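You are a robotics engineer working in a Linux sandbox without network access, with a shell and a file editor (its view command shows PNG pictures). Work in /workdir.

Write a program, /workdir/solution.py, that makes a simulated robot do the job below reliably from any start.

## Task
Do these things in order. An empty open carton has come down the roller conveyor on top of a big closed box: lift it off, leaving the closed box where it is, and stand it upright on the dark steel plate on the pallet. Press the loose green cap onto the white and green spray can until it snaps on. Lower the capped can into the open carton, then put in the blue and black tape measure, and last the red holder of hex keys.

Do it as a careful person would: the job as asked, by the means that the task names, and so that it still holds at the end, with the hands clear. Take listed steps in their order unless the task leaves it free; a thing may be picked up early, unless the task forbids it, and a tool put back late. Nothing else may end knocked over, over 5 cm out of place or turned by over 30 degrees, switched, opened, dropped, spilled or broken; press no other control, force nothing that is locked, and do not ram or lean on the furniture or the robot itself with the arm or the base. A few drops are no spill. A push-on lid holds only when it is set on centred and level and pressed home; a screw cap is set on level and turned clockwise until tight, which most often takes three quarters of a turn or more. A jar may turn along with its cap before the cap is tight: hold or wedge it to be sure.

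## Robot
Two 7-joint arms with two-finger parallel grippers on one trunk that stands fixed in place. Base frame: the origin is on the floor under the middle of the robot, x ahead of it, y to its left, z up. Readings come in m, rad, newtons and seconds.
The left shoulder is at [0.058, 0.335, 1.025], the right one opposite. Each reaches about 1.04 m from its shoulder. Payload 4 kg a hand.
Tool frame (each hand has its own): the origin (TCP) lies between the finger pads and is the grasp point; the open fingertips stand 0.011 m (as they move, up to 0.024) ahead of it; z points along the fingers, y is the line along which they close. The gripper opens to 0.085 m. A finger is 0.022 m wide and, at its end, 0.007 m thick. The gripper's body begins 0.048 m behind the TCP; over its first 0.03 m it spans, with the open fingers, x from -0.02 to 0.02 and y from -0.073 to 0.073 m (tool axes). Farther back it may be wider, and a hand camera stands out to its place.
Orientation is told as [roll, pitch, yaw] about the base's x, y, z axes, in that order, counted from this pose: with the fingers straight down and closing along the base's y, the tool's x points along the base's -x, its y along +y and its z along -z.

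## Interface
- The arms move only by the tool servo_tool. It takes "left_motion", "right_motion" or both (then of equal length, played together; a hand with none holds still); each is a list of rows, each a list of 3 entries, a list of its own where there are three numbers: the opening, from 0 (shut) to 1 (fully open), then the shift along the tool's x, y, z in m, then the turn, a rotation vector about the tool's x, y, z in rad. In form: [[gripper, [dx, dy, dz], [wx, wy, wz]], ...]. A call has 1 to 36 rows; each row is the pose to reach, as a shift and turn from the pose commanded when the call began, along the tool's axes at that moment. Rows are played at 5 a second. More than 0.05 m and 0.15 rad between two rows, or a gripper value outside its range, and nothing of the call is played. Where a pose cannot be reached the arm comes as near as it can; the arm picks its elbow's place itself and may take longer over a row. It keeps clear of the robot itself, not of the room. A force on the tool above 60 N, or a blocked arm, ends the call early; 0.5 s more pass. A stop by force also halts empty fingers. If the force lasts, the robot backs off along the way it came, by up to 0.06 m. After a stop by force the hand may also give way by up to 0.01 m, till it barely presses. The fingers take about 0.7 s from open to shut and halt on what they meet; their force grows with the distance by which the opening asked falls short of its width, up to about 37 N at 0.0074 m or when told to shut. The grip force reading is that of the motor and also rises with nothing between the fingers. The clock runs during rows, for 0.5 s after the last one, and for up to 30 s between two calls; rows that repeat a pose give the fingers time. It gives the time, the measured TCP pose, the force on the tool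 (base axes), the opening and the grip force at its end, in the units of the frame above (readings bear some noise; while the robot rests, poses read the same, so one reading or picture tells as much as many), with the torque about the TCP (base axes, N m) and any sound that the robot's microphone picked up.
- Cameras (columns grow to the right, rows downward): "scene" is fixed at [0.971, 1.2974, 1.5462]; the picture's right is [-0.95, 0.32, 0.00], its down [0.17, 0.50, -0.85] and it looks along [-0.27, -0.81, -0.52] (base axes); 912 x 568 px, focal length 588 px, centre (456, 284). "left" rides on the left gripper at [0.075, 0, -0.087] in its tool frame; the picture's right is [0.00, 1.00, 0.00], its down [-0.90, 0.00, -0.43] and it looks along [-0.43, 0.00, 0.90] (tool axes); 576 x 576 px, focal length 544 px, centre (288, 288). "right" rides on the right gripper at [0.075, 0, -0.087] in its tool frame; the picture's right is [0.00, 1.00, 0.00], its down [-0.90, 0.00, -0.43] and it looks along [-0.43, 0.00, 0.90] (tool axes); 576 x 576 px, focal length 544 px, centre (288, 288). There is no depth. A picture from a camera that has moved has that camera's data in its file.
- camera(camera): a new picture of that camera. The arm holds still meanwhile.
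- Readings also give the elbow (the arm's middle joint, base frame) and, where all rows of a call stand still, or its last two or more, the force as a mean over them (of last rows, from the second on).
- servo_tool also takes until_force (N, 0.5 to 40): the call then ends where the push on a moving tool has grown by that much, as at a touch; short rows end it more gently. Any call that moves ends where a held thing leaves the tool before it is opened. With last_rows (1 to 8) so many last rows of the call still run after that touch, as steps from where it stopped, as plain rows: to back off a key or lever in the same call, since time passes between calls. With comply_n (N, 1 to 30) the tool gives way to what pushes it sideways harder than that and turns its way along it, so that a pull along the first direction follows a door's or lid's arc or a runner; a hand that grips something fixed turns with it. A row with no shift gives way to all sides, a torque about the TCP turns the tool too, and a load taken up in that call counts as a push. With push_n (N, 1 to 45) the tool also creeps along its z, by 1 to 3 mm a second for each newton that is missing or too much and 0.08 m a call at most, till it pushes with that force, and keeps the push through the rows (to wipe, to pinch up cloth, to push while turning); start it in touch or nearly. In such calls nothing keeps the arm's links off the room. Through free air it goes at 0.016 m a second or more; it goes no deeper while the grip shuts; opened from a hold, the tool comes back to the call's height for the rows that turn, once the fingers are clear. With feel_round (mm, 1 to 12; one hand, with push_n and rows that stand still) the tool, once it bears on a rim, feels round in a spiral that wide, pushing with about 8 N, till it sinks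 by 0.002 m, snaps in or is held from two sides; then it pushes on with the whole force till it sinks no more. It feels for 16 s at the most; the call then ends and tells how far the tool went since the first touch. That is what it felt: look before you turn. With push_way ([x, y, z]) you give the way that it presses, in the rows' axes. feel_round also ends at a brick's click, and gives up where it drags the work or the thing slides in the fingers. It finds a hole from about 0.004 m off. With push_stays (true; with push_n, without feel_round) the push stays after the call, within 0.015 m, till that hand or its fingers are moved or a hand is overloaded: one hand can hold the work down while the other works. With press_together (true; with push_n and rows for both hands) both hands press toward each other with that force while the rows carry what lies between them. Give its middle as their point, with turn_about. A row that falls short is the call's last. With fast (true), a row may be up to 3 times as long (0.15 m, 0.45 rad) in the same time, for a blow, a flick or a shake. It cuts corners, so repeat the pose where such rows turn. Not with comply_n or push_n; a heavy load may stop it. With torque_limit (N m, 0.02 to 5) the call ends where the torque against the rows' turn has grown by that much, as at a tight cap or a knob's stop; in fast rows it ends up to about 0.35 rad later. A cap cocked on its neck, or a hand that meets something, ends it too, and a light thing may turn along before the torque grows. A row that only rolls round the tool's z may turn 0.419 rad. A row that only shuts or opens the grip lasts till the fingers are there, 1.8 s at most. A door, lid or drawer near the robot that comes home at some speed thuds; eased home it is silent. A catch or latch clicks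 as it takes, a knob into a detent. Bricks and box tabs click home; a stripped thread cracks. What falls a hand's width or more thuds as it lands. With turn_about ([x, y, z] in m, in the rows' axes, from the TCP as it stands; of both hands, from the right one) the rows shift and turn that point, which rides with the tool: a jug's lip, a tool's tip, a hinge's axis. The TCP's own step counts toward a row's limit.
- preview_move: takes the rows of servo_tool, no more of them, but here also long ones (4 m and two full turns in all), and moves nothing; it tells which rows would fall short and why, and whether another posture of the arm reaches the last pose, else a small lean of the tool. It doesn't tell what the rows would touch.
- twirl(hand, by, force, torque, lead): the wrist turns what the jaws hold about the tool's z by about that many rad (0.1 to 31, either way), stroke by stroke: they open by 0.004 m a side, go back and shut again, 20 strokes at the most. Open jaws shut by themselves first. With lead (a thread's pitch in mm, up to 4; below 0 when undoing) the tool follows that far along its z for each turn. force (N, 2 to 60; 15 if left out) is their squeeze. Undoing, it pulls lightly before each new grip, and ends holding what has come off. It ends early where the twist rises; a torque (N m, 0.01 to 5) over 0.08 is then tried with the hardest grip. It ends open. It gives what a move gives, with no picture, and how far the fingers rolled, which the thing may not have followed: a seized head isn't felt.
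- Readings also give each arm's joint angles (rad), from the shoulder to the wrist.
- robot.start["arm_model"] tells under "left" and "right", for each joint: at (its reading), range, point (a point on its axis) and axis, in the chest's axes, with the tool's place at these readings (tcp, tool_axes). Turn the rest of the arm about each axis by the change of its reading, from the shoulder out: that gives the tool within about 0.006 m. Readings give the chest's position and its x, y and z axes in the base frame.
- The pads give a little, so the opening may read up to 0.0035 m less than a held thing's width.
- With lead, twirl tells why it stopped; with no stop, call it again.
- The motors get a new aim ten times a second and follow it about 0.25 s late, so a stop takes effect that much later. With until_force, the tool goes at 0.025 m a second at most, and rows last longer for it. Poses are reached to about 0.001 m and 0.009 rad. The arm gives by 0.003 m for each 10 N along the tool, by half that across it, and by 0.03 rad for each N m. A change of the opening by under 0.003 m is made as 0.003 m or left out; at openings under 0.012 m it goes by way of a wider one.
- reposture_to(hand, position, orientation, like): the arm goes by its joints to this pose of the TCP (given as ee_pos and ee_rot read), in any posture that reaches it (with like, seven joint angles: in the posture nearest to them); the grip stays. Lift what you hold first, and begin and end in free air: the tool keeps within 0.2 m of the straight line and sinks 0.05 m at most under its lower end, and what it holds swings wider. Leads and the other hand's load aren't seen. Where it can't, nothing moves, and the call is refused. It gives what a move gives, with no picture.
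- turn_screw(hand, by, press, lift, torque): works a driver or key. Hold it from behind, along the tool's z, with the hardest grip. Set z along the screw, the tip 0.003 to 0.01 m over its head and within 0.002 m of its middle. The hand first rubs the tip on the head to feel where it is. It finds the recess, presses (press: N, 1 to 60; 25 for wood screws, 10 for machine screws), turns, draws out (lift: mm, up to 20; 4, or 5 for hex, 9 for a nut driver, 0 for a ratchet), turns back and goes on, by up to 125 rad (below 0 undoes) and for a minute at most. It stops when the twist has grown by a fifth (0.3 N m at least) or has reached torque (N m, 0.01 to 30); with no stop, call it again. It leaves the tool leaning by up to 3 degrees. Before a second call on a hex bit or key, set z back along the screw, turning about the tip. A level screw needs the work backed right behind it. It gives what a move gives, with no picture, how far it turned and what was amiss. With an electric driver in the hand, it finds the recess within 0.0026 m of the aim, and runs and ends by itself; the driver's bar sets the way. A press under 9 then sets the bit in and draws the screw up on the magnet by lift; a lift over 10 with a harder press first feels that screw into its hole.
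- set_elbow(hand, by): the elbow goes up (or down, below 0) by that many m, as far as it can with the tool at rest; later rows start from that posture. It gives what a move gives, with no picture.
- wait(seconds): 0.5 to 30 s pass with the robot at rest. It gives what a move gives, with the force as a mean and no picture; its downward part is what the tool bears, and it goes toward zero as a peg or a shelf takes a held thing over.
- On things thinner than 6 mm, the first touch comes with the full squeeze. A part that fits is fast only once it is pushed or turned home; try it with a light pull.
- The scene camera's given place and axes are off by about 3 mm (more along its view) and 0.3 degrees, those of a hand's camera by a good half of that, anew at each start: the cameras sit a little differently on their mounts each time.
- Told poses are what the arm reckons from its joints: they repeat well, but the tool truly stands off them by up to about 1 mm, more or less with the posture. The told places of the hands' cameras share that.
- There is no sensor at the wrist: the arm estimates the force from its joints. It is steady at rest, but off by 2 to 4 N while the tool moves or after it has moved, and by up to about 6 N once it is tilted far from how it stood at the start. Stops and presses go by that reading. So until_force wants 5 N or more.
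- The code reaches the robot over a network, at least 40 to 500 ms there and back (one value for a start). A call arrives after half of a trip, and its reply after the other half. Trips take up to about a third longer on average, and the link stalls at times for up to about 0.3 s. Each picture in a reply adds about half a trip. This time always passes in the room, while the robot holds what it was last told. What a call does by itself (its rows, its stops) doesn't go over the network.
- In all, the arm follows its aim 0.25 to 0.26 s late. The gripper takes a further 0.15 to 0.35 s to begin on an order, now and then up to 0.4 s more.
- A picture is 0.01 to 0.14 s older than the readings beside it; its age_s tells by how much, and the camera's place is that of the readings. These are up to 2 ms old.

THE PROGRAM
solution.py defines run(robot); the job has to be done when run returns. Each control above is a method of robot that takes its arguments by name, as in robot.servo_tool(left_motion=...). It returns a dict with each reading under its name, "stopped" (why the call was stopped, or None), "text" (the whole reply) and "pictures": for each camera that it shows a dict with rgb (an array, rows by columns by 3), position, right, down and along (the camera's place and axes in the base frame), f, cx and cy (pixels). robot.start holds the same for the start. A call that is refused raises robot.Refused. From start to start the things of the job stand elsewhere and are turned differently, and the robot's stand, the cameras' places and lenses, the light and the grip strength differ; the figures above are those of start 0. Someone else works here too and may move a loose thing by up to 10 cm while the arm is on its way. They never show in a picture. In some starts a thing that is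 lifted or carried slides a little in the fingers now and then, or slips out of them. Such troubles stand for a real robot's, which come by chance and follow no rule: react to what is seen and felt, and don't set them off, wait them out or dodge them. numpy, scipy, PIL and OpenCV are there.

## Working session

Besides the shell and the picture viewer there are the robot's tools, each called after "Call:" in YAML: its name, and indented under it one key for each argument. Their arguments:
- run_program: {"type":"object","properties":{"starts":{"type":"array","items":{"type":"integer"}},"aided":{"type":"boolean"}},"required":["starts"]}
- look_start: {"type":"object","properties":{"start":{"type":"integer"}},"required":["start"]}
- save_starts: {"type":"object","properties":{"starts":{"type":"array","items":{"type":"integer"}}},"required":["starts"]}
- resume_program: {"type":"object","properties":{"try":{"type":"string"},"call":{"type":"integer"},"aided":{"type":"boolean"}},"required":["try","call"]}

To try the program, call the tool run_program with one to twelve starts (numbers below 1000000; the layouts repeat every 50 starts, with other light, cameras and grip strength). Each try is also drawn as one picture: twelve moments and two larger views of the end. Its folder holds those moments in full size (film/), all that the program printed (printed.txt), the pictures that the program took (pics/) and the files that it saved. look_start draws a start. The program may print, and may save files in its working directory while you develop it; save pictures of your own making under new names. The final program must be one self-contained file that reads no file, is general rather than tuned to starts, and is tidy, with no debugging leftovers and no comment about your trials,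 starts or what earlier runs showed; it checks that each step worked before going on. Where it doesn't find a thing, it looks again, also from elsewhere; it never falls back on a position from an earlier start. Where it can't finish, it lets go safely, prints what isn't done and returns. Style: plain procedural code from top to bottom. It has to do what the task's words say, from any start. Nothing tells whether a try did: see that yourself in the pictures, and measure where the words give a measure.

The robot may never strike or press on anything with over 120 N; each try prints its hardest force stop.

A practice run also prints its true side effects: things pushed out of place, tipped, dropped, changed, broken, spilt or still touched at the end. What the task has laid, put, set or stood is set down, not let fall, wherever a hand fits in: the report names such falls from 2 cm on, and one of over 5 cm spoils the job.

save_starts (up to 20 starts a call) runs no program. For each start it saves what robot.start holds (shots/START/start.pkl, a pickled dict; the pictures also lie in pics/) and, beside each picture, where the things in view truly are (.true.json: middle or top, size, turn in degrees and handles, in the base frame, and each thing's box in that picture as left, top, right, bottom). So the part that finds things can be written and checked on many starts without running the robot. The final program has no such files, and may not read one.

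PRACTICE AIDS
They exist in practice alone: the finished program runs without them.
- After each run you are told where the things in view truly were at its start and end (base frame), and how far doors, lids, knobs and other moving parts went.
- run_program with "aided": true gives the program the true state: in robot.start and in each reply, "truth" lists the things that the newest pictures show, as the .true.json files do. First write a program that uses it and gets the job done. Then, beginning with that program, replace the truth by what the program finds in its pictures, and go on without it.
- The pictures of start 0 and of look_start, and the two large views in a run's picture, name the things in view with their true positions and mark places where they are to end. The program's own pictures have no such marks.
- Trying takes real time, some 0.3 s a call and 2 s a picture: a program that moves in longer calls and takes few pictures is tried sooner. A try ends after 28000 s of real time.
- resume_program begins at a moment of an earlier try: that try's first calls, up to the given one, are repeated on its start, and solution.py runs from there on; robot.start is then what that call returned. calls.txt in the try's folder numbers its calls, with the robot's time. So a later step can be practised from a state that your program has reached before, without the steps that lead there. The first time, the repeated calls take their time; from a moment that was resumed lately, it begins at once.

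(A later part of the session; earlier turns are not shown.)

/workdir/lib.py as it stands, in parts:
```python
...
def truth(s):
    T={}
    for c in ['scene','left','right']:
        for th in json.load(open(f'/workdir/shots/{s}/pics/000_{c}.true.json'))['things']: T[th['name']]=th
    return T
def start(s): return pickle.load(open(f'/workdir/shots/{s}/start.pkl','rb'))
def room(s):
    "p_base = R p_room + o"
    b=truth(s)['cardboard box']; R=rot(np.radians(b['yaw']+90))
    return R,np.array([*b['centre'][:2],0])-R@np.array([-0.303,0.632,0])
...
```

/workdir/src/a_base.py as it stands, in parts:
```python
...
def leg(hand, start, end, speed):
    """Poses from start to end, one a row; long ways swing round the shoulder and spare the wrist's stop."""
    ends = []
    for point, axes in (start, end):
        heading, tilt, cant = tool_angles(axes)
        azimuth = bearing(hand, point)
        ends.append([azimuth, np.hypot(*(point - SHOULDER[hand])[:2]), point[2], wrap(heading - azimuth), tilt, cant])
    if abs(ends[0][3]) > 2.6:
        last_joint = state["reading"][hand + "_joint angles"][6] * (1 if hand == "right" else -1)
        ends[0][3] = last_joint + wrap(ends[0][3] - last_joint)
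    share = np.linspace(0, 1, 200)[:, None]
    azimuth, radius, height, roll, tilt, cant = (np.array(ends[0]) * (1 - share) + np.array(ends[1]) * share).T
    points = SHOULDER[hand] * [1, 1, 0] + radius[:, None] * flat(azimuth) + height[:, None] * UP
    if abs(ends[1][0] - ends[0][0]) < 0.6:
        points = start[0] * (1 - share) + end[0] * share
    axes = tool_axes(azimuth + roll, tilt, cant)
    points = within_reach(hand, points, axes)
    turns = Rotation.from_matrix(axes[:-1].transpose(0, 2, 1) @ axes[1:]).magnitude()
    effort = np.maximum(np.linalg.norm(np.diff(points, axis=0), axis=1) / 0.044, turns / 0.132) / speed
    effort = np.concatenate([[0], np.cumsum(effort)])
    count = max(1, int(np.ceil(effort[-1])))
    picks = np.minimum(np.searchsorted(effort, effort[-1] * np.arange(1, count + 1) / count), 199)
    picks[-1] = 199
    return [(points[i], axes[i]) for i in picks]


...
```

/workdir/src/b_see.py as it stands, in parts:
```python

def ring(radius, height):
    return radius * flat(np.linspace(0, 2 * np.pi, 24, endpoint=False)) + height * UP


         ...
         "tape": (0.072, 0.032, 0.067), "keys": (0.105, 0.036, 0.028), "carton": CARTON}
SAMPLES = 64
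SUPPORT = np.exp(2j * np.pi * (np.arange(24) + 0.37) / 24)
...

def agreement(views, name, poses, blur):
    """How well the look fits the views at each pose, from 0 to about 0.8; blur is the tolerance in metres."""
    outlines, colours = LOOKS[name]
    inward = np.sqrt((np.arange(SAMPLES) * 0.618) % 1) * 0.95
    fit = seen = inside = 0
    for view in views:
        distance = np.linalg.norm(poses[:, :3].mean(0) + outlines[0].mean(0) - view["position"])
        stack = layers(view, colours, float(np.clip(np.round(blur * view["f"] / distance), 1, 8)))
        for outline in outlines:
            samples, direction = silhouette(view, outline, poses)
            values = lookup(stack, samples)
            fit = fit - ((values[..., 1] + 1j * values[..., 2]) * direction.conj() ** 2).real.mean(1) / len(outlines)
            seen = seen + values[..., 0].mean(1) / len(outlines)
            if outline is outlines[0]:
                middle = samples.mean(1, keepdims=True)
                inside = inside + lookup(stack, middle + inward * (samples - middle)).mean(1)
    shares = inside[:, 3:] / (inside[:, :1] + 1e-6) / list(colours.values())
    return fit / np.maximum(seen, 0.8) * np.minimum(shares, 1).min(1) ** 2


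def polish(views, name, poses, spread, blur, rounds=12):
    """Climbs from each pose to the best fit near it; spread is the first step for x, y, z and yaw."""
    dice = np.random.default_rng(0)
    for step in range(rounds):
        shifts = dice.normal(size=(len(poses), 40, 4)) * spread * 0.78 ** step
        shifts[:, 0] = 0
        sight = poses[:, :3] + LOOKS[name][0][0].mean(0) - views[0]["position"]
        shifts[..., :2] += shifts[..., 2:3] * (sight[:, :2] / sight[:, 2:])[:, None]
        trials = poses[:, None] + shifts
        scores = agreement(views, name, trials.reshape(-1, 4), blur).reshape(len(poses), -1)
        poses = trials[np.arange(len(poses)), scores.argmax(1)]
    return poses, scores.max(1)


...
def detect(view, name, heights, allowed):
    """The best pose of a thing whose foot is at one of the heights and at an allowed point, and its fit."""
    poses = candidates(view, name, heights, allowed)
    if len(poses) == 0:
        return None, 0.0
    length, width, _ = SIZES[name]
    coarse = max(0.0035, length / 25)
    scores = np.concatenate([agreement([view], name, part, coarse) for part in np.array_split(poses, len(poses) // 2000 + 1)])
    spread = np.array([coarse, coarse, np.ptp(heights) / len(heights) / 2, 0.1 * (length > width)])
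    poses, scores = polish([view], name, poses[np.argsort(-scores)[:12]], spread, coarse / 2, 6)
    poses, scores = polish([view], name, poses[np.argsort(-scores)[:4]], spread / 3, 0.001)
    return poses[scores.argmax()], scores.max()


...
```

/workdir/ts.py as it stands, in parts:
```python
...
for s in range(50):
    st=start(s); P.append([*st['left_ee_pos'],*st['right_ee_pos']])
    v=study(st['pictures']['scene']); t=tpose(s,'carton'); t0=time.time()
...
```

```bash
cd /workdir && python3 - <<'E'
from lib import *
import collections
C=collections.defaultdict(list)
for s in range(50):
    st=start(s); C[(tuple(np.round(st['left_ee_pos'],2)),round(st['left_ee_rot'][2],1),tuple(np.round(st['right_ee_pos'],2)),round(st['right_ee_rot'][2],1))].append(s)
rows=sorted((np.linalg.norm(np.subtract(k[0],k[2])),[float(x) for x in k[0]],[float(x) for x in k[2]],v) for k,v in C.items())
for r in rows[:7]+rows[-2:]: print(round(r[0],2),*r[1:],np.round(start(r[3][0])['left_joint angles'],1),np.round(start(r[3][0])['right_joint angles'],1))
J=np.array([[start(s)[h+'_joint angles'] for h in('left','right')] for s in range(50)]); print(J.min(0),J.max(0))
m=start(0)['arm_model']['right']; print([j['range'] for j in m['joints']] if 'joints' in m else m)
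E
```

```text
0.25 [0.37, 0.05, 1.21] [0.32, -0.19, 1.23] [35] [ 0.7  0.3 -0.   1.   0.   1.9  2.4] [ 0.5 -0.   0.1  1.3  0.   1.9  2.7]
0.25 [0.37, 0.04, 1.24] [0.32, -0.2, 1.21] [36] [ 0.8  0.3  0.1  0.8 -0.   2.   2.4] [ 1.9 -0.2  1.1  1.4  0.2  1.8  2.5]
0.25 [0.37, 0.03, 1.23] [0.31, -0.21, 1.21] [31] [ 0.7  0.3 -0.   0.8  0.   2.   2.4] [ 1.3 -0.1  0.7  1.4  0.1  1.8  2.6]
0.25 [0.37, 0.07, 1.24] [0.33, -0.18, 1.21] [10] [ 0.7  0.3 -0.   0.9  0.   2.   2.4] [0.5 0.  0.1 1.3 0.  1.8 2.6]
0.27 [0.37, 0.05, 1.24] [0.32, -0.21, 1.21] [45] [ 0.7  0.3 -0.   0.8  0.   2.   2.4] [ 1.3 -0.1  0.8  1.4  0.1  1.8  2.6]
0.27 [0.37, 0.07, 1.21] [0.32, -0.2, 1.21] [44] [ 0.8  0.2  0.1  1.  -0.   1.9  2.5] [ 1.8 -0.2  1.1  1.4  0.2  1.8  2.4]
0.28 [0.37, 0.05, 1.24] [0.31, -0.22, 1.21] [25] [ 0.7  0.3  0.   0.8 -0.   2.   2.4] [ 1.6 -0.2  0.9  1.4  0.2  1.8  2.5]
0.77 [0.46, 0.58, 1.21] [0.33, -0.18, 1.25] [0] [-0.4  0.4  0.2  0.7 -0.1  2.  -2.5] [0.5 0.  0.  1.2 0.  1.9 2.6]
0.8 [0.47, 0.58, 1.21] [0.32, -0.21, 1.21] [7] [-0.4  0.5  0.4  0.7 -0.2  2.  -2.5] [ 1.4 -0.1  0.8  1.4  0.1  1.8  2.6]
[[-1.264 -0.246 -0.431  0.614 -0.173  1.812 -2.869]
 [ 0.499 -0.389 -0.087  0.527 -0.04   1.812  2.262]] [[1.319 0.529 1.075 1.464 0.187 2.002 2.967]
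 [2.025 0.574 1.447 1.433 0.356 2.04  2.789]]
{'at': [0.49951, 0.03142, 0.00227, 1.17269, 0.0007, 1.93749, 2.6454], 'range': [[-3.05433, 3.05433], [-2.19911, 2.19911], [-3.05433, 3.05433], [0.03491, 2.53073], [-3.05433, 3.05433], [-2.04204, 2.04204], [-3.05433, 3.05433]], 'point': [[0.06, -0.33, -0.1284], [0.0626, -0.3347, 0.0], [0.0714, -0.3371, 0.2103], [0.0742, -0.3284, 0.4206], [0.2422, -0.23, 0.4953], [0.329, -0.1826, 0.5332], [0.329, -0.1826, 0.3658]], 'axis': [[0.0, 0.0, 1.0], [-0.479, 0.8778, 0.0], [-0.0276, -0.015, -0.9995], [-0.477, 0.8789, -0.0001], [-0.8205, -0.4453, -0.3585], [-0.4768, 0.879, -0.0007], [-0.0003, 0.0006, 1.0]], 'slides': [False, False, False, False, False, False, False], 'tcp': [0.329, -0.1827, 0.2237], 'tool_axes': [[-1.0, -0.0008, -0.0003], [-0.0008, 1.0, -0.0006], [0.0003, -0.0006, -1.0]]}
```

```bash
cd /workdir && cat > src/a_base.py <<'E'
"""Moves an open carton from the conveyor to the steel plate, caps the spray can and packs the carton.

Things are found by fitting their outlines to the hand cameras' pictures. A thing's pose is (x, y, z of its foot, yaw);
a tool pose is (point, axes). The left hand lifts the carton and hands it to the right hand, which does the rest.
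"""
import cv2
import numpy as np
from scipy.spatial.transform import Rotation

UP = np.array([0.0, 0.0, 1.0])
LEVEL = np.array([1.0, 1.0, 0.0])
FINGERS_DOWN = np.diag([1.0, -1.0, -1.0])
SHOULDER = {"left": np.array([0.058, 0.335, 1.025]), "right": np.array([0.058, -0.335, 1.025])}
UPPER_ARM, FOREARM, WRIST_TO_TCP = 0.421, 0.314, 0.309
REACH = 0.724
CAMERA_AT = np.array([0.075, 0.0, -0.087])
CAMERA_PITCH = 0.444
FULL_OPENING = 0.085

CARTON = (0.304, 0.228, 0.18)
CAP_SEAT = 0.13
SIZES = {"cap": (0.065, 0.065, 0.046), "can": (0.066, 0.066, 0.162), "capped can": (0.066, 0.066, 0.176),
         "tape": (0.072, 0.032, 0.067), "keys": (0.105, 0.036, 0.028), "carton": CARTON}
MAP_CELL, MAP_HALF = 0.005, 220

state = {}
things = {}


class Mishap(Exception):
    """A step went wrong and may be tried again."""


# ---------------------------------------------------------------- geometry

def wrap(angle):
    return (angle + np.pi) % (2 * np.pi) - np.pi


def flat(angle):
    """Level unit vector that points along the angle."""
    return np.stack([np.cos(angle), np.sin(angle), np.zeros_like(angle)], -1)


def yawed(angle):
    return Rotation.from_rotvec(np.multiply.outer(angle, UP)).as_matrix()


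def apart(first, second):
    """Level distance between points or poses."""
    return np.linalg.norm(first[..., :2] - second[..., :2], axis=-1)


def tool_axes(heading, tilt, cant=0.0):
    """Tool axes with the camera's side toward heading and the fingers tilted that way from straight down."""
    angles = np.stack(np.broadcast_arrays(heading, -np.asarray(tilt), cant), -1)
    return Rotation.from_euler("ZYX", angles).as_matrix() @ FINGERS_DOWN


def tool_angles(axes):
    heading, pitch, cant = Rotation.from_matrix(axes @ FINGERS_DOWN).as_euler("ZYX").T
    return heading, -pitch, cant


def bearing(hand, point):
    offset = point - SHOULDER[hand]
    return np.arctan2(offset[..., 1], offset[..., 0])


def around(hand, degrees, radius, height):
    """The point at that bearing and distance from the shoulder."""
    return SHOULDER[hand] * LEVEL + radius * flat(np.radians(degrees)) + height * UP


def within_reach(hand, point, axes):
    """The point, drawn level toward the shoulder as far as the arm's length asks."""
    wrist = point - WRIST_TO_TCP * axes[..., 2] - SHOULDER[hand]
    radius = np.hypot(wrist[..., 0], wrist[..., 1])
    allowed = np.sqrt(np.maximum(REACH ** 2 - wrist[..., 2] ** 2, 0.01))
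    return point - wrist * LEVEL * np.maximum(1 - allowed / radius, 0)[..., None]


def arm_shape(hand, point, axes):
    """Azimuth, shoulder lean, elbow bend, wrist bend and wrist roll with the elbow up, and the shoulder-to-wrist span."""
    wrist = point - WRIST_TO_TCP * axes[..., 2]
    offset = wrist - SHOULDER[hand]
    full_span = np.linalg.norm(offset, axis=-1)
    span = np.clip(full_span, 0.15, UPPER_ARM + FOREARM - 1e-4)
    azimuth = bearing(hand, wrist)
    lean = np.arccos(offset[..., 2] / full_span) - np.arccos((UPPER_ARM ** 2 + span ** 2 - FOREARM ** 2) / (2 * UPPER_ARM * span))
    elbow_bend = np.arccos((span ** 2 - UPPER_ARM ** 2 - FOREARM ** 2) / (2 * UPPER_ARM * FOREARM))
    forearm = np.sin(lean + elbow_bend)[..., None] * flat(azimuth) + np.cos(lean + elbow_bend)[..., None] * UP
    wrist_bend = np.arccos(np.clip(np.sum(forearm * axes[..., 2], -1), -1, 1))
    return azimuth, lean, elbow_bend, wrist_bend, wrap(tool_angles(axes)[0] - azimuth), full_span


def ease(hand, point, axes):
    """How comfortably the arm holds a tool pose: 1 at best, below 0 if it cannot."""
    _, lean, elbow_bend, wrist_bend, roll, span = arm_shape(hand, point, axes)
    margins = [(REACH - span) / 0.04, (2.45 - elbow_bend) / 0.2, (2.0 - wrist_bend) / 0.12, (2.3 - abs(roll)) / 0.7,
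               0.3 + 2.5 * np.maximum(lean, 0)]
    return np.minimum(np.min(margins, 0), 1)


def overlook(hand, target, distance):
    """An easy tool pose whose camera looks down at the target from that distance."""
    dip, swing = np.radians(np.mgrid[50:116:3, -45:46:15]).reshape(2, -1)
    heading = bearing(hand, target) + swing
    axes = tool_axes(heading, np.pi / 2 - dip + CAMERA_PITCH)
    points = target - distance * (np.cos(dip)[:, None] * flat(heading) - np.sin(dip)[:, None] * UP) - axes @ CAMERA_AT
    best = np.argmax(ease(hand, points, axes) - 0.5 * abs(dip - 1.5) - 0.5 * abs(swing))
    return within_reach(hand, points[best], axes[best]), axes[best]


# ---------------------------------------------------------------- moving

def tool_pose(hand):
    reading = state["reading"]
    turn = Rotation.from_euler("xyz", reading[hand + "_ee_rot"]).as_matrix()
    return np.array(reading[hand + "_ee_pos"]), turn @ np.diag([-1.0, 1.0, -1.0])


def send(hand, steps, **options):
    """Plays (shift, turn) steps at the hand's present opening and tells why the call stopped, if it did."""
    rows = [[state["opening"][hand] / FULL_OPENING, list(map(float, shift)), list(map(float, turn))] for shift, turn in steps]
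    state["reading"] = state["robot"].servo_tool(**{hand + "_motion": rows}, **options)
    return state["reading"]["stopped"]


def grip(hand, opening):
    """Drives the fingers toward the opening and gives the width that they reach."""
    state["opening"][hand] = min(opening, FULL_OPENING)
    send(hand, [(np.zeros(3), np.zeros(3))])
    return state["reading"][hand + "_grip_width"]


def leg(hand, start, end, speed):
    """Poses from start to end, one a row; long ways swing round the shoulder and spare the wrist's stop."""
    ends = []
    for point, axes in (start, end):
        heading, tilt, cant = tool_angles(axes)
        azimuth = bearing(hand, point)
        ends.append(np.array([azimuth, apart(point, SHOULDER[hand]), point[2], wrap(heading - azimuth), tilt, cant]))
    if abs(ends[0][3]) > 2.6:
        last_joint = state["reading"][hand + "_joint angles"][6] * (1 if hand == "right" else -1)
        ends[0][3] = last_joint + wrap(ends[0][3] - last_joint)
    share = np.linspace(0, 1, 200)[:, None]
    azimuth, radius, height, roll, tilt, cant = (ends[0] * (1 - share) + ends[1] * share).T
    points = SHOULDER[hand] * LEVEL + radius[:, None] * flat(azimuth) + height[:, None] * UP
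    if abs(ends[1][0] - ends[0][0]) < 0.6:
        points = start[0] * (1 - share) + end[0] * share
    axes = tool_axes(azimuth + roll, tilt, cant)
    points = within_reach(hand, points, axes)
    turns = Rotation.from_matrix(axes[:-1].transpose(0, 2, 1) @ axes[1:]).magnitude()
    effort = np.maximum(np.linalg.norm(np.diff(points, axis=0), axis=1) / 0.044, turns / 0.132) / speed
    effort = np.concatenate([[0], np.cumsum(effort)])
    count = max(1, int(np.ceil(effort[-1])))
    picks = np.searchsorted(effort, effort[-1] * np.arange(1, count) / count)
    return [(points[i], axes[i]) for i in [*picks, -1]]


def is_at(hand, pose):
    point, axes = tool_pose(hand)
    return np.linalg.norm(point - pose[0]) < 0.01 and Rotation.from_matrix(pose[1].T @ axes).magnitude() < 0.06


def move(hand, *waypoints, speed=1.0):
    """Takes the tool through the waypoints, all in free air."""
    poses = [tool_pose(hand)]
    for waypoint in waypoints:
        poses += leg(hand, poses[-1], waypoint, speed)
    for first in range(0, len(poses) - 1, 36):
        origin, frame = poses[first]
        part = poses[first + 1:first + 37]
        stopped = send(hand, [((point - origin) @ frame, Rotation.from_matrix(frame.T @ axes).as_rotvec()) for point, axes in part])
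        if stopped or not is_at(hand, part[-1]):
            raise Mishap(f"the {hand} arm did not get through: {stopped or 'it fell short'}")


def swing(hand, pose):
    """Goes to a pose high in free air and takes up the elbow-up posture there."""
    azimuth, lean, elbow_bend, wrist_bend, roll, _ = map(float, arm_shape(hand, *pose))
    side = 1 if hand == "right" else -1
    turn = Rotation.from_matrix(pose[1] @ np.diag([-1.0, 1.0, -1.0])).as_euler("xyz")
    try:
        state["reading"] = state["robot"].reposture_to(hand=hand, position=pose[0].tolist(), orientation=turn.tolist(),
                                                       like=[side * azimuth, lean, 0, elbow_bend, 0, wrist_bend, side * roll])
    except state["robot"].Refused:
        move(hand, pose)


def slide(hand, shift, step=0.005, **options):
    """Shifts the tool straight, by that step a row, and tells why it stopped early, if it did."""
    count = int(np.ceil(np.linalg.norm(shift) / step))
    stride = shift @ tool_pose(hand)[1] / count
    for first in range(0, count, 36):
        stopped = send(hand, [(stride * row, np.zeros(3)) for row in range(1, min(36, count - first) + 1)], **options)
        if stopped:
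            return stopped
    return None
E
python3 - <<'E'
s=open('/workdir/src/b_see.py').read()
a=s.index("SIZES = "); b=s.index("SAMPLES = ")
s=s[:a]+s[b:]
s=s.replace("\n\ndef ring(","\n\n# ---------------------------------------------------------------- seeing\n\ndef ring(",1)
s=s.replace('''def agreement(views, name, poses, blur):
    """How well the look fits the views at each pose, from 0 to about 0.8; blur is the tolerance in metres."""''','''def agreement(views, name, poses, blur, least):
    """How well the look fits the views at each pose, from 0 to about 0.7.

    blur is the tolerance in metres; the fit counts for less where under the least share of the outline is in sight.
    """''').replace("np.maximum(seen, 0.8)","np.maximum(seen, least)")
s=s.replace("def polish(views, name, poses, spread, blur, rounds=12):","def polish(views, name, poses, spread, blur, least=0.8, rounds=12):").replace("trials.reshape(-1, 4), blur)","trials.reshape(-1, 4), blur, least)")
s=s.replace("agreement([view], name, part, coarse)","agreement([view], name, part, coarse, 0.8)").replace("coarse / 2, 6)","coarse / 2, rounds=6)")
s=s.replace("size=(len(poses), 40, 4)) * spread","size=(len(poses), 40, 4)) * np.array(spread)")
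open('/workdir/src/b_see.py','w').write(s)
E
cat > src/c_plan.py <<'E'


# ---------------------------------------------------------------- planning

def hand_balls(opening):
    """Balls (x, y, z, radius) in the tool frame that cover the fingers, the gripper, its camera and the wrist."""
    half = opening / 2
    fingers = [[x, side * y, z, radius] for side in (1, -1) for x, y, z, radius in (
        (0.005, half + 0.004, 0.012, 0.007), (-0.005, half + 0.004, 0.012, 0.007), (0, half + 0.006, -0.008, 0.012),
        (0, half + 0.014, -0.032, 0.016), (0, 0.053, -0.065, 0.021))]
    body = [[0, 0, -0.07, 0.028], [0.078, 0, -0.098, 0.033]] + [[0, 0, z, 0.048] for z in (-0.12, -0.17, -0.22, -0.28)]
    return np.array(fingers + body)


def clearance(centres, radii, ignore):
    """Least gap between each set of balls and the known things, other than those to be ignored."""
    least = np.full(len(centres), 0.2)
    for name, pose in things.items():
        if name not in ignore:
            length, width, height = SIZES[name]
            corner = width / 2 if length == width else 0.0
            local = (centres - pose[:3]) @ yawed(pose[3])
            beyond = abs(local[..., :2]) - [length / 2 - corner, width / 2 - corner]
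            gap = np.linalg.norm(np.maximum(beyond, 0), axis=-1) + np.minimum(beyond.max(-1), 0) - corner
            if name == "carton":
                gap = np.maximum(-gap - 0.006, gap - 0.024)
            least = np.minimum(least, (np.hypot(np.maximum(gap, 0), np.maximum(local[..., 2] - height, 0)) - radii).min(1))
    return least


def hold_height(name, tilt):
    """Height of the grasp point over the thing's foot."""
    length, width, height = SIZES[name]
    return max(height - 0.022 + (0.018 * tilt if length == width else 0), 0.029)


def approach_opening(name):
    return min(SIZES[name][1] + 0.034, FULL_OPENING)


def way_in(name, poses, tilt, loaded):
    """The tool's axes and its points at a thing's poses, just before them and up in free air."""
    axes = tool_axes(poses[..., 3], tilt)
    goal = poses[..., :3] + hold_height(name, tilt) * UP
    free_height = state["plate"] + CARTON[2] + 0.035 + (hold_height(name, tilt) if loaded else 0.035)
    if loaded:
        ready = goal + np.where(in_carton(poses), free_height - goal[..., 2], 0.045)[..., None] * UP
    else:
        ready = goal - 0.075 * axes[..., 2]
    above = within_reach("right", ready + np.maximum(free_height - ready[..., 2:], 0) * UP, axes)
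    return axes, goal, ready, above


def merit(name, poses, tilt, loaded, ignore=()):
    """How safely the right hand gets to a thing at each pose, with or without that thing: 1 at best, below 0 not at all."""
    axes, goal, ready, above = way_in(name, poses, tilt, loaded)
    length, width, _ = SIZES[name]
    balls = hand_balls(width + 0.016 if loaded else approach_opening(name))
    offsets, radii = balls[:, :3] @ axes.transpose(0, 2, 1), balls[:, 3]
    if loaded:
        along = np.linspace(-1, 1, 5)[:, None] * max(length / 2 - 0.3 * width, 0) * (length > width)
        offsets = np.concatenate([offsets, along * flat(poses[:, 3])[:, None] + (width / 2 - hold_height(name, tilt)) * UP], 1)
        radii = np.append(radii, [width / 2] * 5)
    path = [start + share * (end - start) for start, end in ((goal, ready), (ready, above)) for share in (0, 0.33, 0.67)]
    gap = np.min([clearance(point[:, None] + offsets, radii, (name, *ignore)) for point in path], 0)
    comfort = np.minimum(ease("right", goal, axes), ease("right", ready, axes) + 0.2)
    return np.minimum(comfort, (gap - 0.002) / 0.018) - 0.03 * abs(wrap(poses[:, 3] - bearing("right", goal)))


def ways_to_hold(name, pose):
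    """The thing's pose with each yaw that the jaws may take."""
    length, width, _ = SIZES[name]
    turns = np.arange(0, 2 * np.pi, np.pi / 12 if length == width else np.pi)
    return pose + np.outer(turns, [0, 0, 0, 1])


def in_carton(poses):
    if "carton" not in things:
        return np.zeros(poses.shape[:-1], bool)
    local = (poses[..., :3] - things["carton"][:3]) @ yawed(things["carton"][3])
    return (abs(local[..., :2]) < np.array(CARTON[:2]) / 2).all(-1)


def carton_places(name):
    """Poses on the carton's floor, and a liking for those that leave the most room for what is still to come."""
    carton = things["carton"]
    along, across, turn = np.mgrid[-0.11:0.111:0.01, -0.07:0.071:0.01, 0:2 * np.pi:np.pi / 6].reshape(3, -1)
    points = carton[:3] + np.stack([along, across, 0 * along + 0.004], -1) @ yawed(carton[3]).T
    poses = np.column_stack([points, carton[3] + turn])
    if name == "capped can":
        return poses, 4 * abs(along) + 2 * abs(across)
    if name == "tape" and "capped can" in things:
        return poses, -3 * apart(poses, things["capped can"])
    return poses, 0 * along


def best_place(name, places, tilt, ignore=()):
    """The best of the places for a thing held at that tilt, and its merit."""
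    poses, liking = places
    merits = merit(name, poses, tilt, True, ignore)
    best = np.argmax(merits + liking * (merits > 0.4 * merits.max()))
    return poses[best], merits[best]


def best_hold(name, places, ignore=()):
    """Tool heading and tilt that suit both the thing and a place for it, and the lesser of the two merits."""
    holds = ways_to_hold(name, things[name])
    options = []
    for tilt in np.radians([0, 8, 15, 22, 30, 36]):
        merits = merit(name, holds, tilt, False)
        if merits.max() > 0:
            worth = min(merits.max(), best_place(name, places, tilt, ignore)[1])
            options.append((worth - 0.6 * tilt * (worth > 0), holds[merits.argmax(), 3], tilt, worth))
    return max(options, default=(0, 0, 0, -1))[1:]


def steel_margin(points):
    """How far each point lies inside the bare part of the plate."""
    centre, margins = state["steel"]
    cells = np.clip(np.round((points - centre)[..., :2] / MAP_CELL).astype(int) + MAP_HALF, 0, 2 * MAP_HALF - 1)
    return margins[cells[..., 1], cells[..., 0]]


def carton_stand(offset, tilt):
    """Tool heading and carton middle for standing the carton on bare steel within easy reach.

    offset leads from the carton's foot to the tool when the tool's heading is 0.
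    """
    degrees, radius, heading = np.mgrid[-85:40:2.0, 0.44:0.8:0.02, -np.pi:np.pi:np.pi / 18].reshape(3, -1)
    middles = SHOULDER["right"] * LEVEL + radius[:, None] * flat(np.radians(degrees)) + state["plate"] * UP
    roomy = steel_margin(middles) > CARTON[1] / 2 + 0.02
    middles, radius, heading = middles[roomy], radius[roomy], heading[roomy]
    if len(middles) == 0:
        raise Mishap("no free place for the carton on the plate")
    edge = np.array([[x, y, 0] for x in np.linspace(-1, 1, 7) for y in np.linspace(-1, 1, 5)]) * (np.array(CARTON) / 2 + 0.022)
    footprint = middles[:, None] + edge @ yawed(heading).transpose(0, 2, 1)
    point, axes = middles + yawed(heading) @ offset, tool_axes(heading, tilt)
    margins = [ease("right", point, axes), ease("right", point + 0.2 * UP, axes) + 0.3,
               (steel_margin(footprint).min(1) - 0.025) / 0.03, (clearance(footprint, 0.0, ["carton"]) - 0.04) / 0.08]
    worth = np.minimum(np.min(margins, 0), 1)
    best = np.argmax(worth - 3 * abs(radius - 0.54) * (worth > 0))
    if worth[best] <= 0:
        raise Mishap("no free place for the carton on the plate")
    return heading[best], middles[best]
E
cat > tm.py <<'E'
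import sys,time
from lib import *
exec(''.join(open('src/'+f).read() for f in('a_base.py','b_see.py','c_plan.py')))
NM={'cap':'lid','can':'chain lube can','tape':'tape measure','keys':'hex key set','carton':'open cardboard box'}
def setup(s):
    T=truth(s);R,o=room(s); things.clear(); state['plate']=.728
    things['cap']=np.array([*(R@[-.035,-.145,0]+o)[:2],.728,0])
    for n in('can','tape','keys'): things[n]=np.array([*T[NM[n]]['centre'][:2],.728,np.radians(T[NM[n]]['yaw'])])
    rows,cols=np.mgrid[-MAP_HALF:MAP_HALF,-MAP_HALF:MAP_HALF]*MAP_CELL; c=things['cap'][:3].copy()
    P=c+np.dstack([cols,rows,0*rows]); Q=(P-o)@R; d=P-SHOULDER['right']; r=np.hypot(d[...,0],d[...,1]); az=np.degrees(np.arctan2(d[...,1],d[...,0]))
    m=(Q[...,0]>-.115)&(Q[...,1]<-.07)&(Q[...,1]>-1.05)&(r>.33)&(r<1)&(az>-88)
    for p in things.values(): m&=apart(P,p)>.06
    state['steel']=(c,cv2.distanceTransform(m.astype(np.uint8),cv2.DIST_L2,5)*MAP_CELL); return R,o
if __name__=='__main__':
  for s in (map(int,sys.argv[1:]) if sys.argv[1:] else range(50)):
    R,o=setup(s); t0=time.time()
    h,m=carton_stand(np.array([0,-.114,.158]),np.radians(20)); things['carton']=np.append(m,h)
    out='%2d r%.2f h%4.0f|'%(s,apart(m,SHOULDER['right']),np.degrees(wrap(h-bearing('right',m))))
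    W=ways_to_hold('cap',things['can']+[0,0,CAP_SEAT,0])
    h,t,w=best_hold('cap',(W,np.zeros(len(W))),['can']); out+='cap t%2.0f %.1f|'%(np.degrees(t),w)
    things['capped can']=things.pop('can'); del things['cap']
    for n in('capped can','tape','keys'):
        h,t,w=best_hold(n,carton_places(n)); p,w2=best_place(n,carton_places(n),t); things[n]=p
        l=(p[:3]-things['carton'][:3])@yawed(things['carton'][3])
        out+='%s t%2.0f %4.1f %4.1f (%3.0f %2.0f)|'%(n[:3],np.degrees(t),w,w2,l[0]*100,l[1]*100)
    print(out)
  print(time.time()-t0)
E
python3 tm.py
```

```text
 0 r0.56 h -71|cap t 0 1.0|cap t 0  1.0  1.0 (  8 -2)|tap t 0  1.0  1.0 ( -2 -0)|key t 0 -0.0 -0.0 ( -7 -5)|
 1 r0.60 h -47|cap t 0 1.0|cap t 0  1.0  1.0 ( -9 -1)|tap t15  0.9  1.0 (  1 -1)|key t 0  0.3  0.3 (  8  2)|
 2 r0.56 h   1|cap t 0 1.0|cap t 0  1.0  1.0 ( -9  1)|tap t 0 -1.0  1.0 (  1 -1)|key t 8 -0.0 -0.0 (  7  4)|
 3 r0.58 h  11|cap t 0 1.0|cap t 0  1.0  1.0 ( -9  1)|tap t15  0.9  1.0 (  4  1)|key t 0 -0.0 -0.0 (  7 -5)|
 4 r0.72 h -71|cap t 8 1.0|cap t15  1.0  1.0 ( -5 -5)|tap t15  0.7  0.7 (  6 -1)|key t30 -0.1 -0.1 (  1  5)|
 5 r0.64 h -33|cap t 0 1.0|cap t 0  0.9  1.0 ( -9 -1)|tap t 0  1.0  1.0 (  1 -2)|key t 8 -0.1 -0.1 (  4  4)|
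 6 r0.60 h -47|cap t 0 1.0|cap t 0  1.0  1.0 ( -9 -1)|tap t 0  1.0  1.0 (  1  1)|key t 0  0.1  0.1 (  7 -4)|
 7 r0.56 h -71|cap t 0 1.0|cap t 0  0.9  1.0 (  8 -2)|tap t 8  1.0  1.0 ( -3 -2)|key t 8 -0.0 -0.0 ( -8  3)|
 8 r0.70 h -37|cap t 0 1.0|cap t 8  0.9  0.9 ( -8 -2)|tap t22  1.0  1.0 (  5  1)|key t 0 -0.4 -0.4 (  0 -2)|
 9 r0.56 h  -1|cap t 0 1.0|cap t 0  1.0  1.0 ( -9 -1)|tap t 0  1.0  1.0 (  1  1)|key t 0  0.1  0.1 (  7 -5)|
10 r0.54 h -75|cap t 0 1.0|cap t 0  1.0  1.0 (  9 -1)|tap t 0  1.0  1.0 ( -1  1)|key t 0  0.2  0.2 ( -8 -2)|
11 r0.54 h -75|cap t 0 1.0|cap t 0  1.0  1.0 (  9 -1)|tap t15  1.0  1.0 ( -1 -1)|key t 0  0.4  0.4 ( -8  2)|
12 r0.68 h -43|cap t 0 1.0|cap t 8  1.0  1.0 ( -8 -2)|tap t15  0.9  1.0 (  4  1)|key t30 -0.3 -0.3 (  9 -5)|
13 r0.56 h  -1|cap t 0 0.7|cap t 0  0.6  1.0 ( -9 -1)|tap t 0  1.0  1.0 (  1  1)|key t 0  0.1  0.1 (  7 -5)|
14 r0.54 h -75|cap t 0 1.0|cap t 0  1.0  1.0 (  9 -1)|tap t 0  1.0  1.0 ( -1  1)|key t 0  0.0  0.2 ( -8 -2)|
15 r0.66 h -73|cap t 8 1.0|cap t 8  1.0  1.0 ( -6 -4)|tap t15  1.0  1.0 (  6 -1)|key t 0 -1.0 -0.1 (  0  3)|
16 r0.60 h -79|cap t 8 1.0|cap t 0  1.0  1.0 ( -8 -2)|tap t 0 -1.0  1.0 (  2 -0)|key t 0 -1.0 -0.0 (  7 -5)|
17 r0.60 h -79|cap t 8 0.9|cap t 8  1.0  1.0 (  8 -2)|tap t22  0.6  1.0 ( -1  3)|key t 8  0.1  0.1 ( -7 -4)|
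18 r0.56 h   1|cap t 0 1.0|cap t 0  1.0  1.0 ( -9  1)|tap t 0  1.0  1.0 (  1 -1)|key t 0  0.1  0.1 (  7  5)|
19 r0.62 h -75|cap t 8 1.0|cap t 0  1.0  1.0 ( -6 -4)|tap t 0  1.0  1.0 (  5 -2)|key t 8  0.1  0.1 ( -1  3)|
20 r0.54 h -75|cap t 0 1.0|cap t 0  1.0  1.0 (  9 -1)|tap t 0  1.0  1.0 ( -1  1)|key t15 -0.0 -0.0 ( -7 -1)|
21 r0.54 h -75|cap t 0 1.0|cap t 0  1.0  1.0 (  9 -1)|tap t 0  1.0  1.0 ( -1  1)|key t 8  0.1  0.1 ( -7 -4)|
22 r0.56 h -71|cap t 0 1.0|cap t 0  1.0  1.0 (  8 -2)|tap t 0  1.0  1.0 ( -2 -0)|key t 0 -0.0 -0.0 ( -7 -5)|
23 r0.58 h -15|cap t 0 1.0|cap t 0  1.0  1.0 ( -9 -1)|tap t 8  1.0  1.0 (  3 -1)|key t 0 -0.0 -0.0 (  6  5)|
24 r0.70 h -37|cap t 0 1.0|cap t 8  0.9  0.9 ( -8 -2)|tap t22  1.0  1.0 (  5  1)|key t 0 -0.4 -0.4 (  0 -2)|
25 r0.56 h -71|cap t 0 1.0|cap t 0  1.0  1.0 (  8 -2)|tap t15  1.0  1.0 ( -3 -1)|key t 8 -0.0 -0.0 ( -8  4)|
26 r0.60 h -79|cap t 8 0.9|cap t 0  1.0  1.0 ( -8 -2)|tap t22  0.9  1.0 (  1  3)|key t 0  0.4  0.4 (  5 -4)|
27 r0.56 h -71|cap t 0 1.0|cap t 0  1.0  1.0 (  8 -2)|tap t 0  1.0  1.0 ( -2 -0)|key t 0 -0.0 -0.0 ( -7 -5)|
28 r0.60 h -79|cap t 8 0.9|cap t 0  1.0  1.0 ( -8 -2)|tap t30  0.8  1.0 (  0  3)|key t36 -0.1 -0.1 (  9 -4)|
29 r0.54 h -75|cap t 0 1.0|cap t 0  1.0  1.0 (  9 -1)|tap t 0  1.0  1.0 ( -1  1)|key t15 -0.0 -0.0 ( -7 -1)|
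30 r0.68 h -55|cap t 0 1.0|cap t 8  1.0  1.0 ( -6 -4)|tap t15  1.0  1.0 (  6 -1)|key t 8  0.1  0.1 (  1  4)|
31 r0.56 h   1|cap t 0 1.0|cap t 0  1.0  1.0 ( -9  1)|tap t 0  1.0  1.0 (  1 -1)|key t 0  0.1  0.1 (  7  5)|
32 r0.66 h -73|cap t 8 1.0|cap t 8  1.0  1.0 ( -6 -4)|tap t 0 -1.0  0.8 (  6 -4)|key t 0 -1.0  0.1 (  0  2)|
33 r0.60 h -79|cap t 8 0.9|cap t 8  1.0  1.0 (  8 -2)|tap t15  1.0  1.0 ( -3 -1)|key t 8 -0.0 -0.0 ( -8  4)|
34 r0.72 h -71|cap t36 1.0|cap t30  1.0  1.0 (  7 -3)|tap t22  1.0  1.0 ( -4  1)|key t 0 -1.0 -0.3 ( -4 -5)|
35 r0.54 h -75|cap t 0 1.0|cap t 0  1.0  1.0 (  9 -1)|tap t 0  1.0  1.0 ( -1  1)|key t 0  0.2  0.2 ( -8 -2)|
36 r0.60 h  31|cap t 0 1.0|cap t 0  1.0  1.0 ( -9  1)|tap t 8  1.0  1.0 (  3  1)|key t 0 -0.0 -0.0 (  6 -5)|
37 r0.54 h -75|cap t 0 1.0|cap t 0  1.0  1.0 (  9 -1)|tap t 0  1.0  1.0 ( -1  1)|key t 8  0.1  0.1 ( -7 -4)|
38 r0.56 h -71|cap t 0 1.0|cap t 0  1.0  1.0 (  8 -2)|tap t 0  1.0  1.0 ( -2 -0)|key t 0 -0.0 -0.0 ( -7 -5)|
39 r0.58 h -15|cap t 0 1.0|cap t 0  1.0  1.0 ( -9 -1)|tap t 0  1.0  1.0 (  1  1)|key t 0  0.1  0.1 (  7 -4)|
40 r0.70 h -81|cap t36 -0.1|cap t 0 -1.0  0.0 ( -7 -7)|tap t 0 -1.0  0.2 (  1 -3)|key t30  0.3  0.3 (  8  5)|
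41 r0.54 h -75|cap t 0 1.0|cap t 0  1.0  1.0 (  9 -1)|tap t 0  1.0  1.0 ( -1  1)|key t15 -0.0 -0.0 ( -7 -1)|
42 r0.60 h -79|cap t 8 0.9|cap t 0  1.0  1.0 ( -8 -2)|tap t 0 -1.0  1.0 (  2 -0)|key t22 -0.0 -0.0 (  8 -5)|
43 r0.60 h -23|cap t 0 1.0|cap t 0  0.9  1.0 ( -9 -1)|tap t 0  1.0  1.0 (  1  1)|key t30  0.3  0.3 (  8 -4)|
44 r0.54 h -75|cap t 0 1.0|cap t 0  1.0  1.0 (  9 -1)|tap t22  1.0  1.0 ( -2  1)|key t 8 -0.0 -0.0 ( -8  4)|
45 r0.56 h -71|cap t 0 1.0|cap t 0  1.0  1.0 (  8 -2)|tap t 0  1.0  1.0 ( -2 -0)|key t 8 -0.1 -0.1 ( -8 -4)|
46 r0.60 h -79|cap t 8 1.0|cap t 0  1.0  1.0 ( -8 -2)|tap t36  0.8  0.9 (  2  5)|key t 0 -1.0  0.7 (  6 -4)|
47 r0.56 h  -1|cap t 0 1.0|cap t 0  1.0  1.0 ( -9 -1)|tap t30  0.9  0.9 (  4 -4)|key t 0  0.5  0.5 (  5  4)|
48 r0.60 h -25|cap t 0 1.0|cap t 0  1.0  1.0 ( -9 -1)|tap t 0  1.0  1.0 (  1  1)|key t 0  0.1  0.1 (  7 -4)|
49 r0.56 h  -1|cap t 0 1.0|cap t 0  1.0  1.0 ( -9 -1)|tap t 0 -1.0  1.0 (  1  1)|key t 0  0.1  0.1 (  7 -5)|
4.081102609634399
```

```bash
cd /workdir && python3 - <<'E'
s=open('src/c_plan.py').read()
s=s.replace("(gap - 0.002) / 0.018)","(gap - 0.002) / 0.013)")
s=s.replace('''        return poses, 4 * abs(along) + 2 * abs(across)
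    if name == "tape" and "capped can" in things:
        return poses, -3 * apart(poses, things["capped can"])
''','''        return poses, 30 * abs(along) + 20 * abs(across)
    if name == "tape":
        can_end = np.sign((things["capped can"][:3] - carton[:3]) @ flat(carton[3]))
        return poses, 30 * (can_end * along - 0.02 * abs(np.cos(turn)))
''')
s=s.replace("np.argmax(merits + liking * (merits > 0.4 * merits.max()))","np.argmax(np.where(merits >= merits.max() - 0.45 * abs(merits.max()), merits + liking, -np.inf))")
s=s.replace("np.mgrid[-0.11:0.111:0.01, -0.07:0.071:0.01, 0:2 * np.pi:np.pi / 6]","np.mgrid[-0.105:0.106:0.0075, -0.0675:0.068:0.0075, 0:2 * np.pi:np.pi / 4]")
s=s.replace('''["carton"]) - 0.04) / 0.08]''','''["carton"]) - 0.035) / 0.055]''').replace("worth - 3 * abs(radius - 0.54)","worth - 4 * abs(radius - 0.54)")
s=s.replace("(0, 0.053, -0.065, 0.021)","(0, 0.04 + 0.3 * half, -0.067, 0.021)").replace("hand_balls(width + 0.016 if","hand_balls(width + 0.014 if")
open('src/c_plan.py','w').write(s)
s=open('tm.py').read()
s=s.replace("    print(out)","    if min(W_)<.6 or sys.argv[1:]: print(out)").replace("    things['capped can']=things.pop","    W_=[w]; things['capped can']=things.pop").replace("things[n]=p\n","things[n]=p; W_.append(w)\n")
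open('tm.py','w').write(s)
E
python3 tm.py
```

```text
 1 r0.60 h -23|cap t 0 1.0|cap t 0  1.0  1.0 (-10 -2)|tap t22  0.9  0.9 (  2  2)|key t 0  0.4  0.4 (  6 -4)|
 2 r0.56 h -71|cap t 0 1.0|cap t 0  1.0  1.0 (-10 -2)|tap t 0 -1.0  0.6 ( -2  3)|key t 8  1.0  1.0 (  5 -2)|
 4 r0.70 h -77|cap t 8 1.0|cap t30  1.0  1.0 (  8 -3)|tap t15  1.0  1.0 ( -1  0)|key t30  0.5  0.5 ( -8  4)|
 5 r0.62 h -21|cap t 0 1.0|cap t 0  0.9  1.0 (-10 -2)|tap t 8  0.8  0.8 (  2 -3)|key t 0  0.3  0.3 ( -2  3)|
 6 r0.60 h -13|cap t 0 1.0|cap t 0  1.0  1.0 (-10 -2)|tap t22  0.9  0.9 (  2  2)|key t 0  0.4  0.4 (  6 -4)|
 7 r0.54 h -75|cap t 0 1.0|cap t 0  0.9  1.0 ( 10 -2)|tap t 8  1.0  1.0 (  0  0)|key t 0  0.5  0.5 ( -7  3)|
15 r0.66 h -73|cap t 8 1.0|cap t 8  0.9  0.9 ( -8 -4)|tap t15  1.0  1.0 (  1  1)|key t 0 -1.0  0.1 (  8 -1)|
16 r0.60 h -79|cap t 8 1.0|cap t 0  1.0  1.0 (-10 -2)|tap t 0 -1.0  0.6 ( -2  3)|key t 0 -1.0  1.0 (  5 -2)|
19 r0.60 h -79|cap t 8 1.0|cap t 0  1.0  1.0 (-10 -2)|tap t 8  1.0  1.0 (  0  2)|key t 0  0.5  0.5 (  8  1)|
23 r0.58 h -15|cap t 0 1.0|cap t 0  1.0  1.0 (-10 -2)|tap t 8  0.8  0.8 (  2 -3)|key t 0  0.6  0.6 (  6  4)|
24 r0.64 h -45|cap t 0 1.0|cap t 0  1.0  1.0 (-10 -2)|tap t15  0.8  0.8 ( -1  1)|key t 0  0.3  0.3 (  8 -5)|
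28 r0.60 h -79|cap t 8 0.9|cap t 0  1.0  1.0 (-10 -2)|tap t36  1.0  1.0 ( -2  5)|key t36  0.4  0.4 (  9  5)|
31 r0.56 h -71|cap t 0 1.0|cap t 0  1.0  1.0 (-10 -2)|tap t 8  1.0  1.0 ( -0  1)|key t 0  0.5  0.5 (  8  1)|
32 r0.66 h -73|cap t 8 1.0|cap t 8  0.9  0.9 ( -8 -4)|tap t 0 -1.0  1.0 (  2 -4)|key t 0 -1.0  0.1 (  8 -2)|
34 r0.72 h -71|cap t36 1.0|cap t30  1.0  1.0 (  8 -3)|tap t22  0.9  0.9 (  0  1)|key t 0 -1.0  0.1 ( -7 -5)|
38 r0.54 h -73|cap t 0 1.0|cap t 0  1.0  1.0 ( 10 -2)|tap t 8  1.0  1.0 (  0  0)|key t 0  0.5  0.5 ( -7  3)|
40 r0.70 h -81|cap t36 -0.1|cap t 0 -1.0  0.0 ( -7 -7)|tap t 0 -1.0  0.3 (  1 -4)|key t30  0.9  1.0 (  8  5)|
42 r0.60 h -79|cap t 8 0.9|cap t 0  1.0  1.0 (-10 -2)|tap t 0 -1.0  0.6 ( -2  3)|key t22  0.7  0.7 (  6 -2)|
46 r0.60 h -79|cap t 8 1.0|cap t 0  1.0  1.0 (-10 -2)|tap t36  0.8  1.0 ( -2  5)|key t 0 -1.0  1.0 (  4 -3)|
48 r0.58 h -15|cap t 0 1.0|cap t 0  1.0  1.0 (-10 -2)|tap t 8  0.8  0.8 (  2 -3)|key t 0  0.6  0.6 (  6  4)|
49 r0.56 h  -1|cap t 0 1.0|cap t 0  1.0  1.0 (-10 -2)|tap t 0 -1.0  0.7 ( -2  4)|key t 0  1.0  1.0 (  6 -2)|
3.550807237625122
```

```bash
cd /workdir && python3 - <<'E'
s=open('src/c_plan.py').read()
a=s.index("def ways_to_hold"); b=s.index("def in_carton")
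s=s[:a]+'''def ways_to_hold(name, pose, skew=0.0):
    """The thing's pose with each yaw that the jaws may take, skewed either way from square to its sides."""
    length, width, _ = SIZES[name]
    turns = np.arange(0, 2 * np.pi, np.pi / 12) if length == width else np.array([skew, -skew, np.pi + skew, np.pi - skew])
    return pose + np.outer(turns, [0, 0, 0, 1])


'''+s[b:]
a=s.index("def best_hold"); b=s.index("def steel_margin")
s=s[:a]+'''def best_hold(name, places, tilts, skews=(0,), ignore=()):
    """Jaw turn and tool tilt that suit both the thing and a place for it, and the lesser of the two merits."""
    options = [(-1, 0, 0, -1)]
    for tilt in np.radians(tilts):
        for skew in np.radians(skews):
            holds = ways_to_hold(name, things[name], skew)
            merits = np.minimum(merit(name, holds, tilt, False), merit(name, holds, tilt, True) + 0.3)
            if merits.max() > 0:
                worth = min(merits.max(), best_place(name, places, tilt, ignore)[1])
                options.append((worth * (1 - 0.7 * tilt) * (1 - skew), holds[merits.argmax(), 3] - things[name][3], tilt, worth))
    return max(options)[1:]


def near_places(name):
    """Poses on bare steel within easy reach, and a liking for those close to where the thing is."""
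    degrees, radius, turn = np.mgrid[-80:45:3.0, 0.5:0.71:0.025, -0.6:0.61:0.3].reshape(3, -1)
    poses = np.column_stack([around("right", degrees, radius, state["plate"]), np.radians(degrees) + turn])
    usable = (steel_margin(poses[:, :3]) > 0.05) & ~in_carton(poses)
    return poses[usable], (-2 * apart(poses, things[name]) - 4 * abs(radius - 0.6) - 0.3 * abs(turn))[usable]


'''+s[b:]
s=s.replace('''middles = SHOULDER["right"] * LEVEL + radius[:, None] * flat(np.radians(degrees)) + state["plate"] * UP''','''middles = around("right", degrees, radius, state["plate"])''')
s=s.replace("30 * abs(along) + 20 * abs(across)","30 * (abs(along) + abs(across))")
open('src/c_plan.py','w').write(s)
s=open('src/a_base.py').read()
s=s.replace("radius * flat(np.radians(degrees)) + height * UP","np.asarray(radius)[..., None] * flat(np.radians(degrees)) + height * UP")
open('src/a_base.py','w').write(s)
s=open('tm.py').read()
s=s.replace("(W,np.zeros(len(W))),['can'])","(W,np.zeros(len(W))),TT,ignore=['can'])").replace("if __name__","TT=[0,8,15,22,30,38,45]\nif __name__")
s=s.replace("        h,t,w=best_hold(n,carton_places(n)); p,w2","""        h,t,w=best_hold(n,carton_places(n),TT)
        if w<.25:
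            h,t,w=best_hold(n,near_places(n),[15,30,38,45,52,60],[0,20,40]); p,w2=best_place(n,near_places(n),t); out+='FETCH t%.0f s%.0f %.1f r%.2f '%(np.degrees(t),np.degrees(wrap(2*h))/2,w,apart(p,SHOULDER['right'])); things[n]=p; W_.append(0)
            h,t,w=best_hold(n,carton_places(n),TT)
        p,w2""").replace("min(W_)<.6","min(W_)<.5").replace("%4.1f %4.1f (","%.1f (").replace(",w,w2,l[0]",",w,l[0]")
open('tm.py','w').write(s)
E
python3 tm.py
```

```text
 1 r0.60 h -23|cap t 0 1.0|cap t 0 1.0 (-10 -2)|tap t22 0.9 (  2  2)|key t 0 0.4 (  6 -4)|
 2 r0.56 h -71|cap t 0 1.0|cap t 0 1.0 ( -6 -6)|FETCH t38 s-40 1.0 r0.60 tap t 0 1.0 ( -0  2)|key t 8 0.6 (  7 -2)|
 4 r0.70 h -77|cap t 8 1.0|cap t15 1.0 ( -6 -6)|tap t22 1.0 (  3  2)|FETCH t30 s0 1.0 r0.62 key t 8 0.1 (  7 -4)|
 5 r0.62 h -21|cap t 0 1.0|cap t 0 0.9 (-10 -2)|tap t 8 0.8 (  2 -3)|key t30 0.5 (  9  4)|
 6 r0.60 h -13|cap t 0 1.0|cap t 0 1.0 (-10 -2)|tap t22 0.9 (  2  2)|key t 0 0.4 (  6 -4)|
14 r0.54 h -75|cap t 0 1.0|cap t 0 1.0 ( -6 -6)|tap t 0 1.0 ( -0  2)|key t 8 0.4 (  7 -2)|
15 r0.66 h -73|cap t 8 1.0|cap t 8 1.0 ( -6 -6)|tap t30 1.0 (  0  5)|FETCH t45 s-40 1.0 r0.60 key t 0 0.8 (  8 -4)|
16 r0.60 h -79|cap t 8 1.0|cap t 0 1.0 ( -6 -6)|FETCH t45 s20 0.9 r0.60 tap t 0 1.0 (  0  2)|FETCH t52 s-20 1.0 r0.60 key t 0 0.6 (  7 -2)|
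20 r0.54 h -75|cap t 0 1.0|cap t 0 1.0 ( -6 -6)|tap t 0 1.0 ( -0  2)|key t30 0.3 (  9  5)|
21 r0.54 h -75|cap t 0 1.0|cap t 0 1.0 ( -6 -6)|tap t 0 1.0 ( -0  2)|key t 8 0.5 (  7 -2)|
28 r0.60 h -79|cap t 8 0.9|cap t 0 1.0 ( -6 -6)|tap t30 0.8 (  0  5)|FETCH t45 s0 1.0 r0.60 key t 0 1.0 (  8 -4)|
29 r0.54 h -75|cap t 0 1.0|cap t 0 1.0 ( -6 -6)|tap t 0 1.0 ( -0  2)|key t30 0.3 (  9  5)|
32 r0.66 h -73|cap t 8 1.0|cap t 8 1.0 ( -6 -6)|FETCH t60 s0 0.6 r0.60 tap t 0 0.9 (  3 -3)|FETCH t45 s-20 1.0 r0.60 key t30 0.4 ( -2  5)|
34 r0.72 h -71|cap t30 0.9|cap t30 0.8 ( -7 -6)|tap t22 1.0 (  2  2)|FETCH t60 s-40 0.0 r0.60 key t 8 0.1 (  6 -4)|
40 r0.70 h -81|cap t45 0.9|cap t45 0.9 (  8  5)|FETCH t60 s0 0.4 r0.62 tap t 8 1.0 ( -0 -2)|key t30 0.9 ( -8  4)|
41 r0.54 h -75|cap t 0 1.0|cap t 0 1.0 ( -6 -6)|tap t 0 1.0 ( -0  2)|key t30 0.3 (  9  5)|
42 r0.60 h -79|cap t 8 0.9|cap t 0 1.0 ( -6 -6)|FETCH t52 s-20 1.0 r0.60 tap t 0 1.0 (  0  2)|key t30 0.3 (  9  5)|
46 r0.60 h -79|cap t 8 1.0|cap t 0 1.0 ( -6 -6)|tap t38 0.8 ( -2  6)|FETCH t52 s40 0.9 r0.60 key t 0 1.0 (  5 -2)|
49 r0.56 h  -1|cap t 0 1.0|cap t 0 1.0 (-10 -2)|FETCH t30 s20 1.0 r0.60 tap t 8 0.8 ( -1  3)|key t 0 0.9 (  6 -3)|
12.187188863754272
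```

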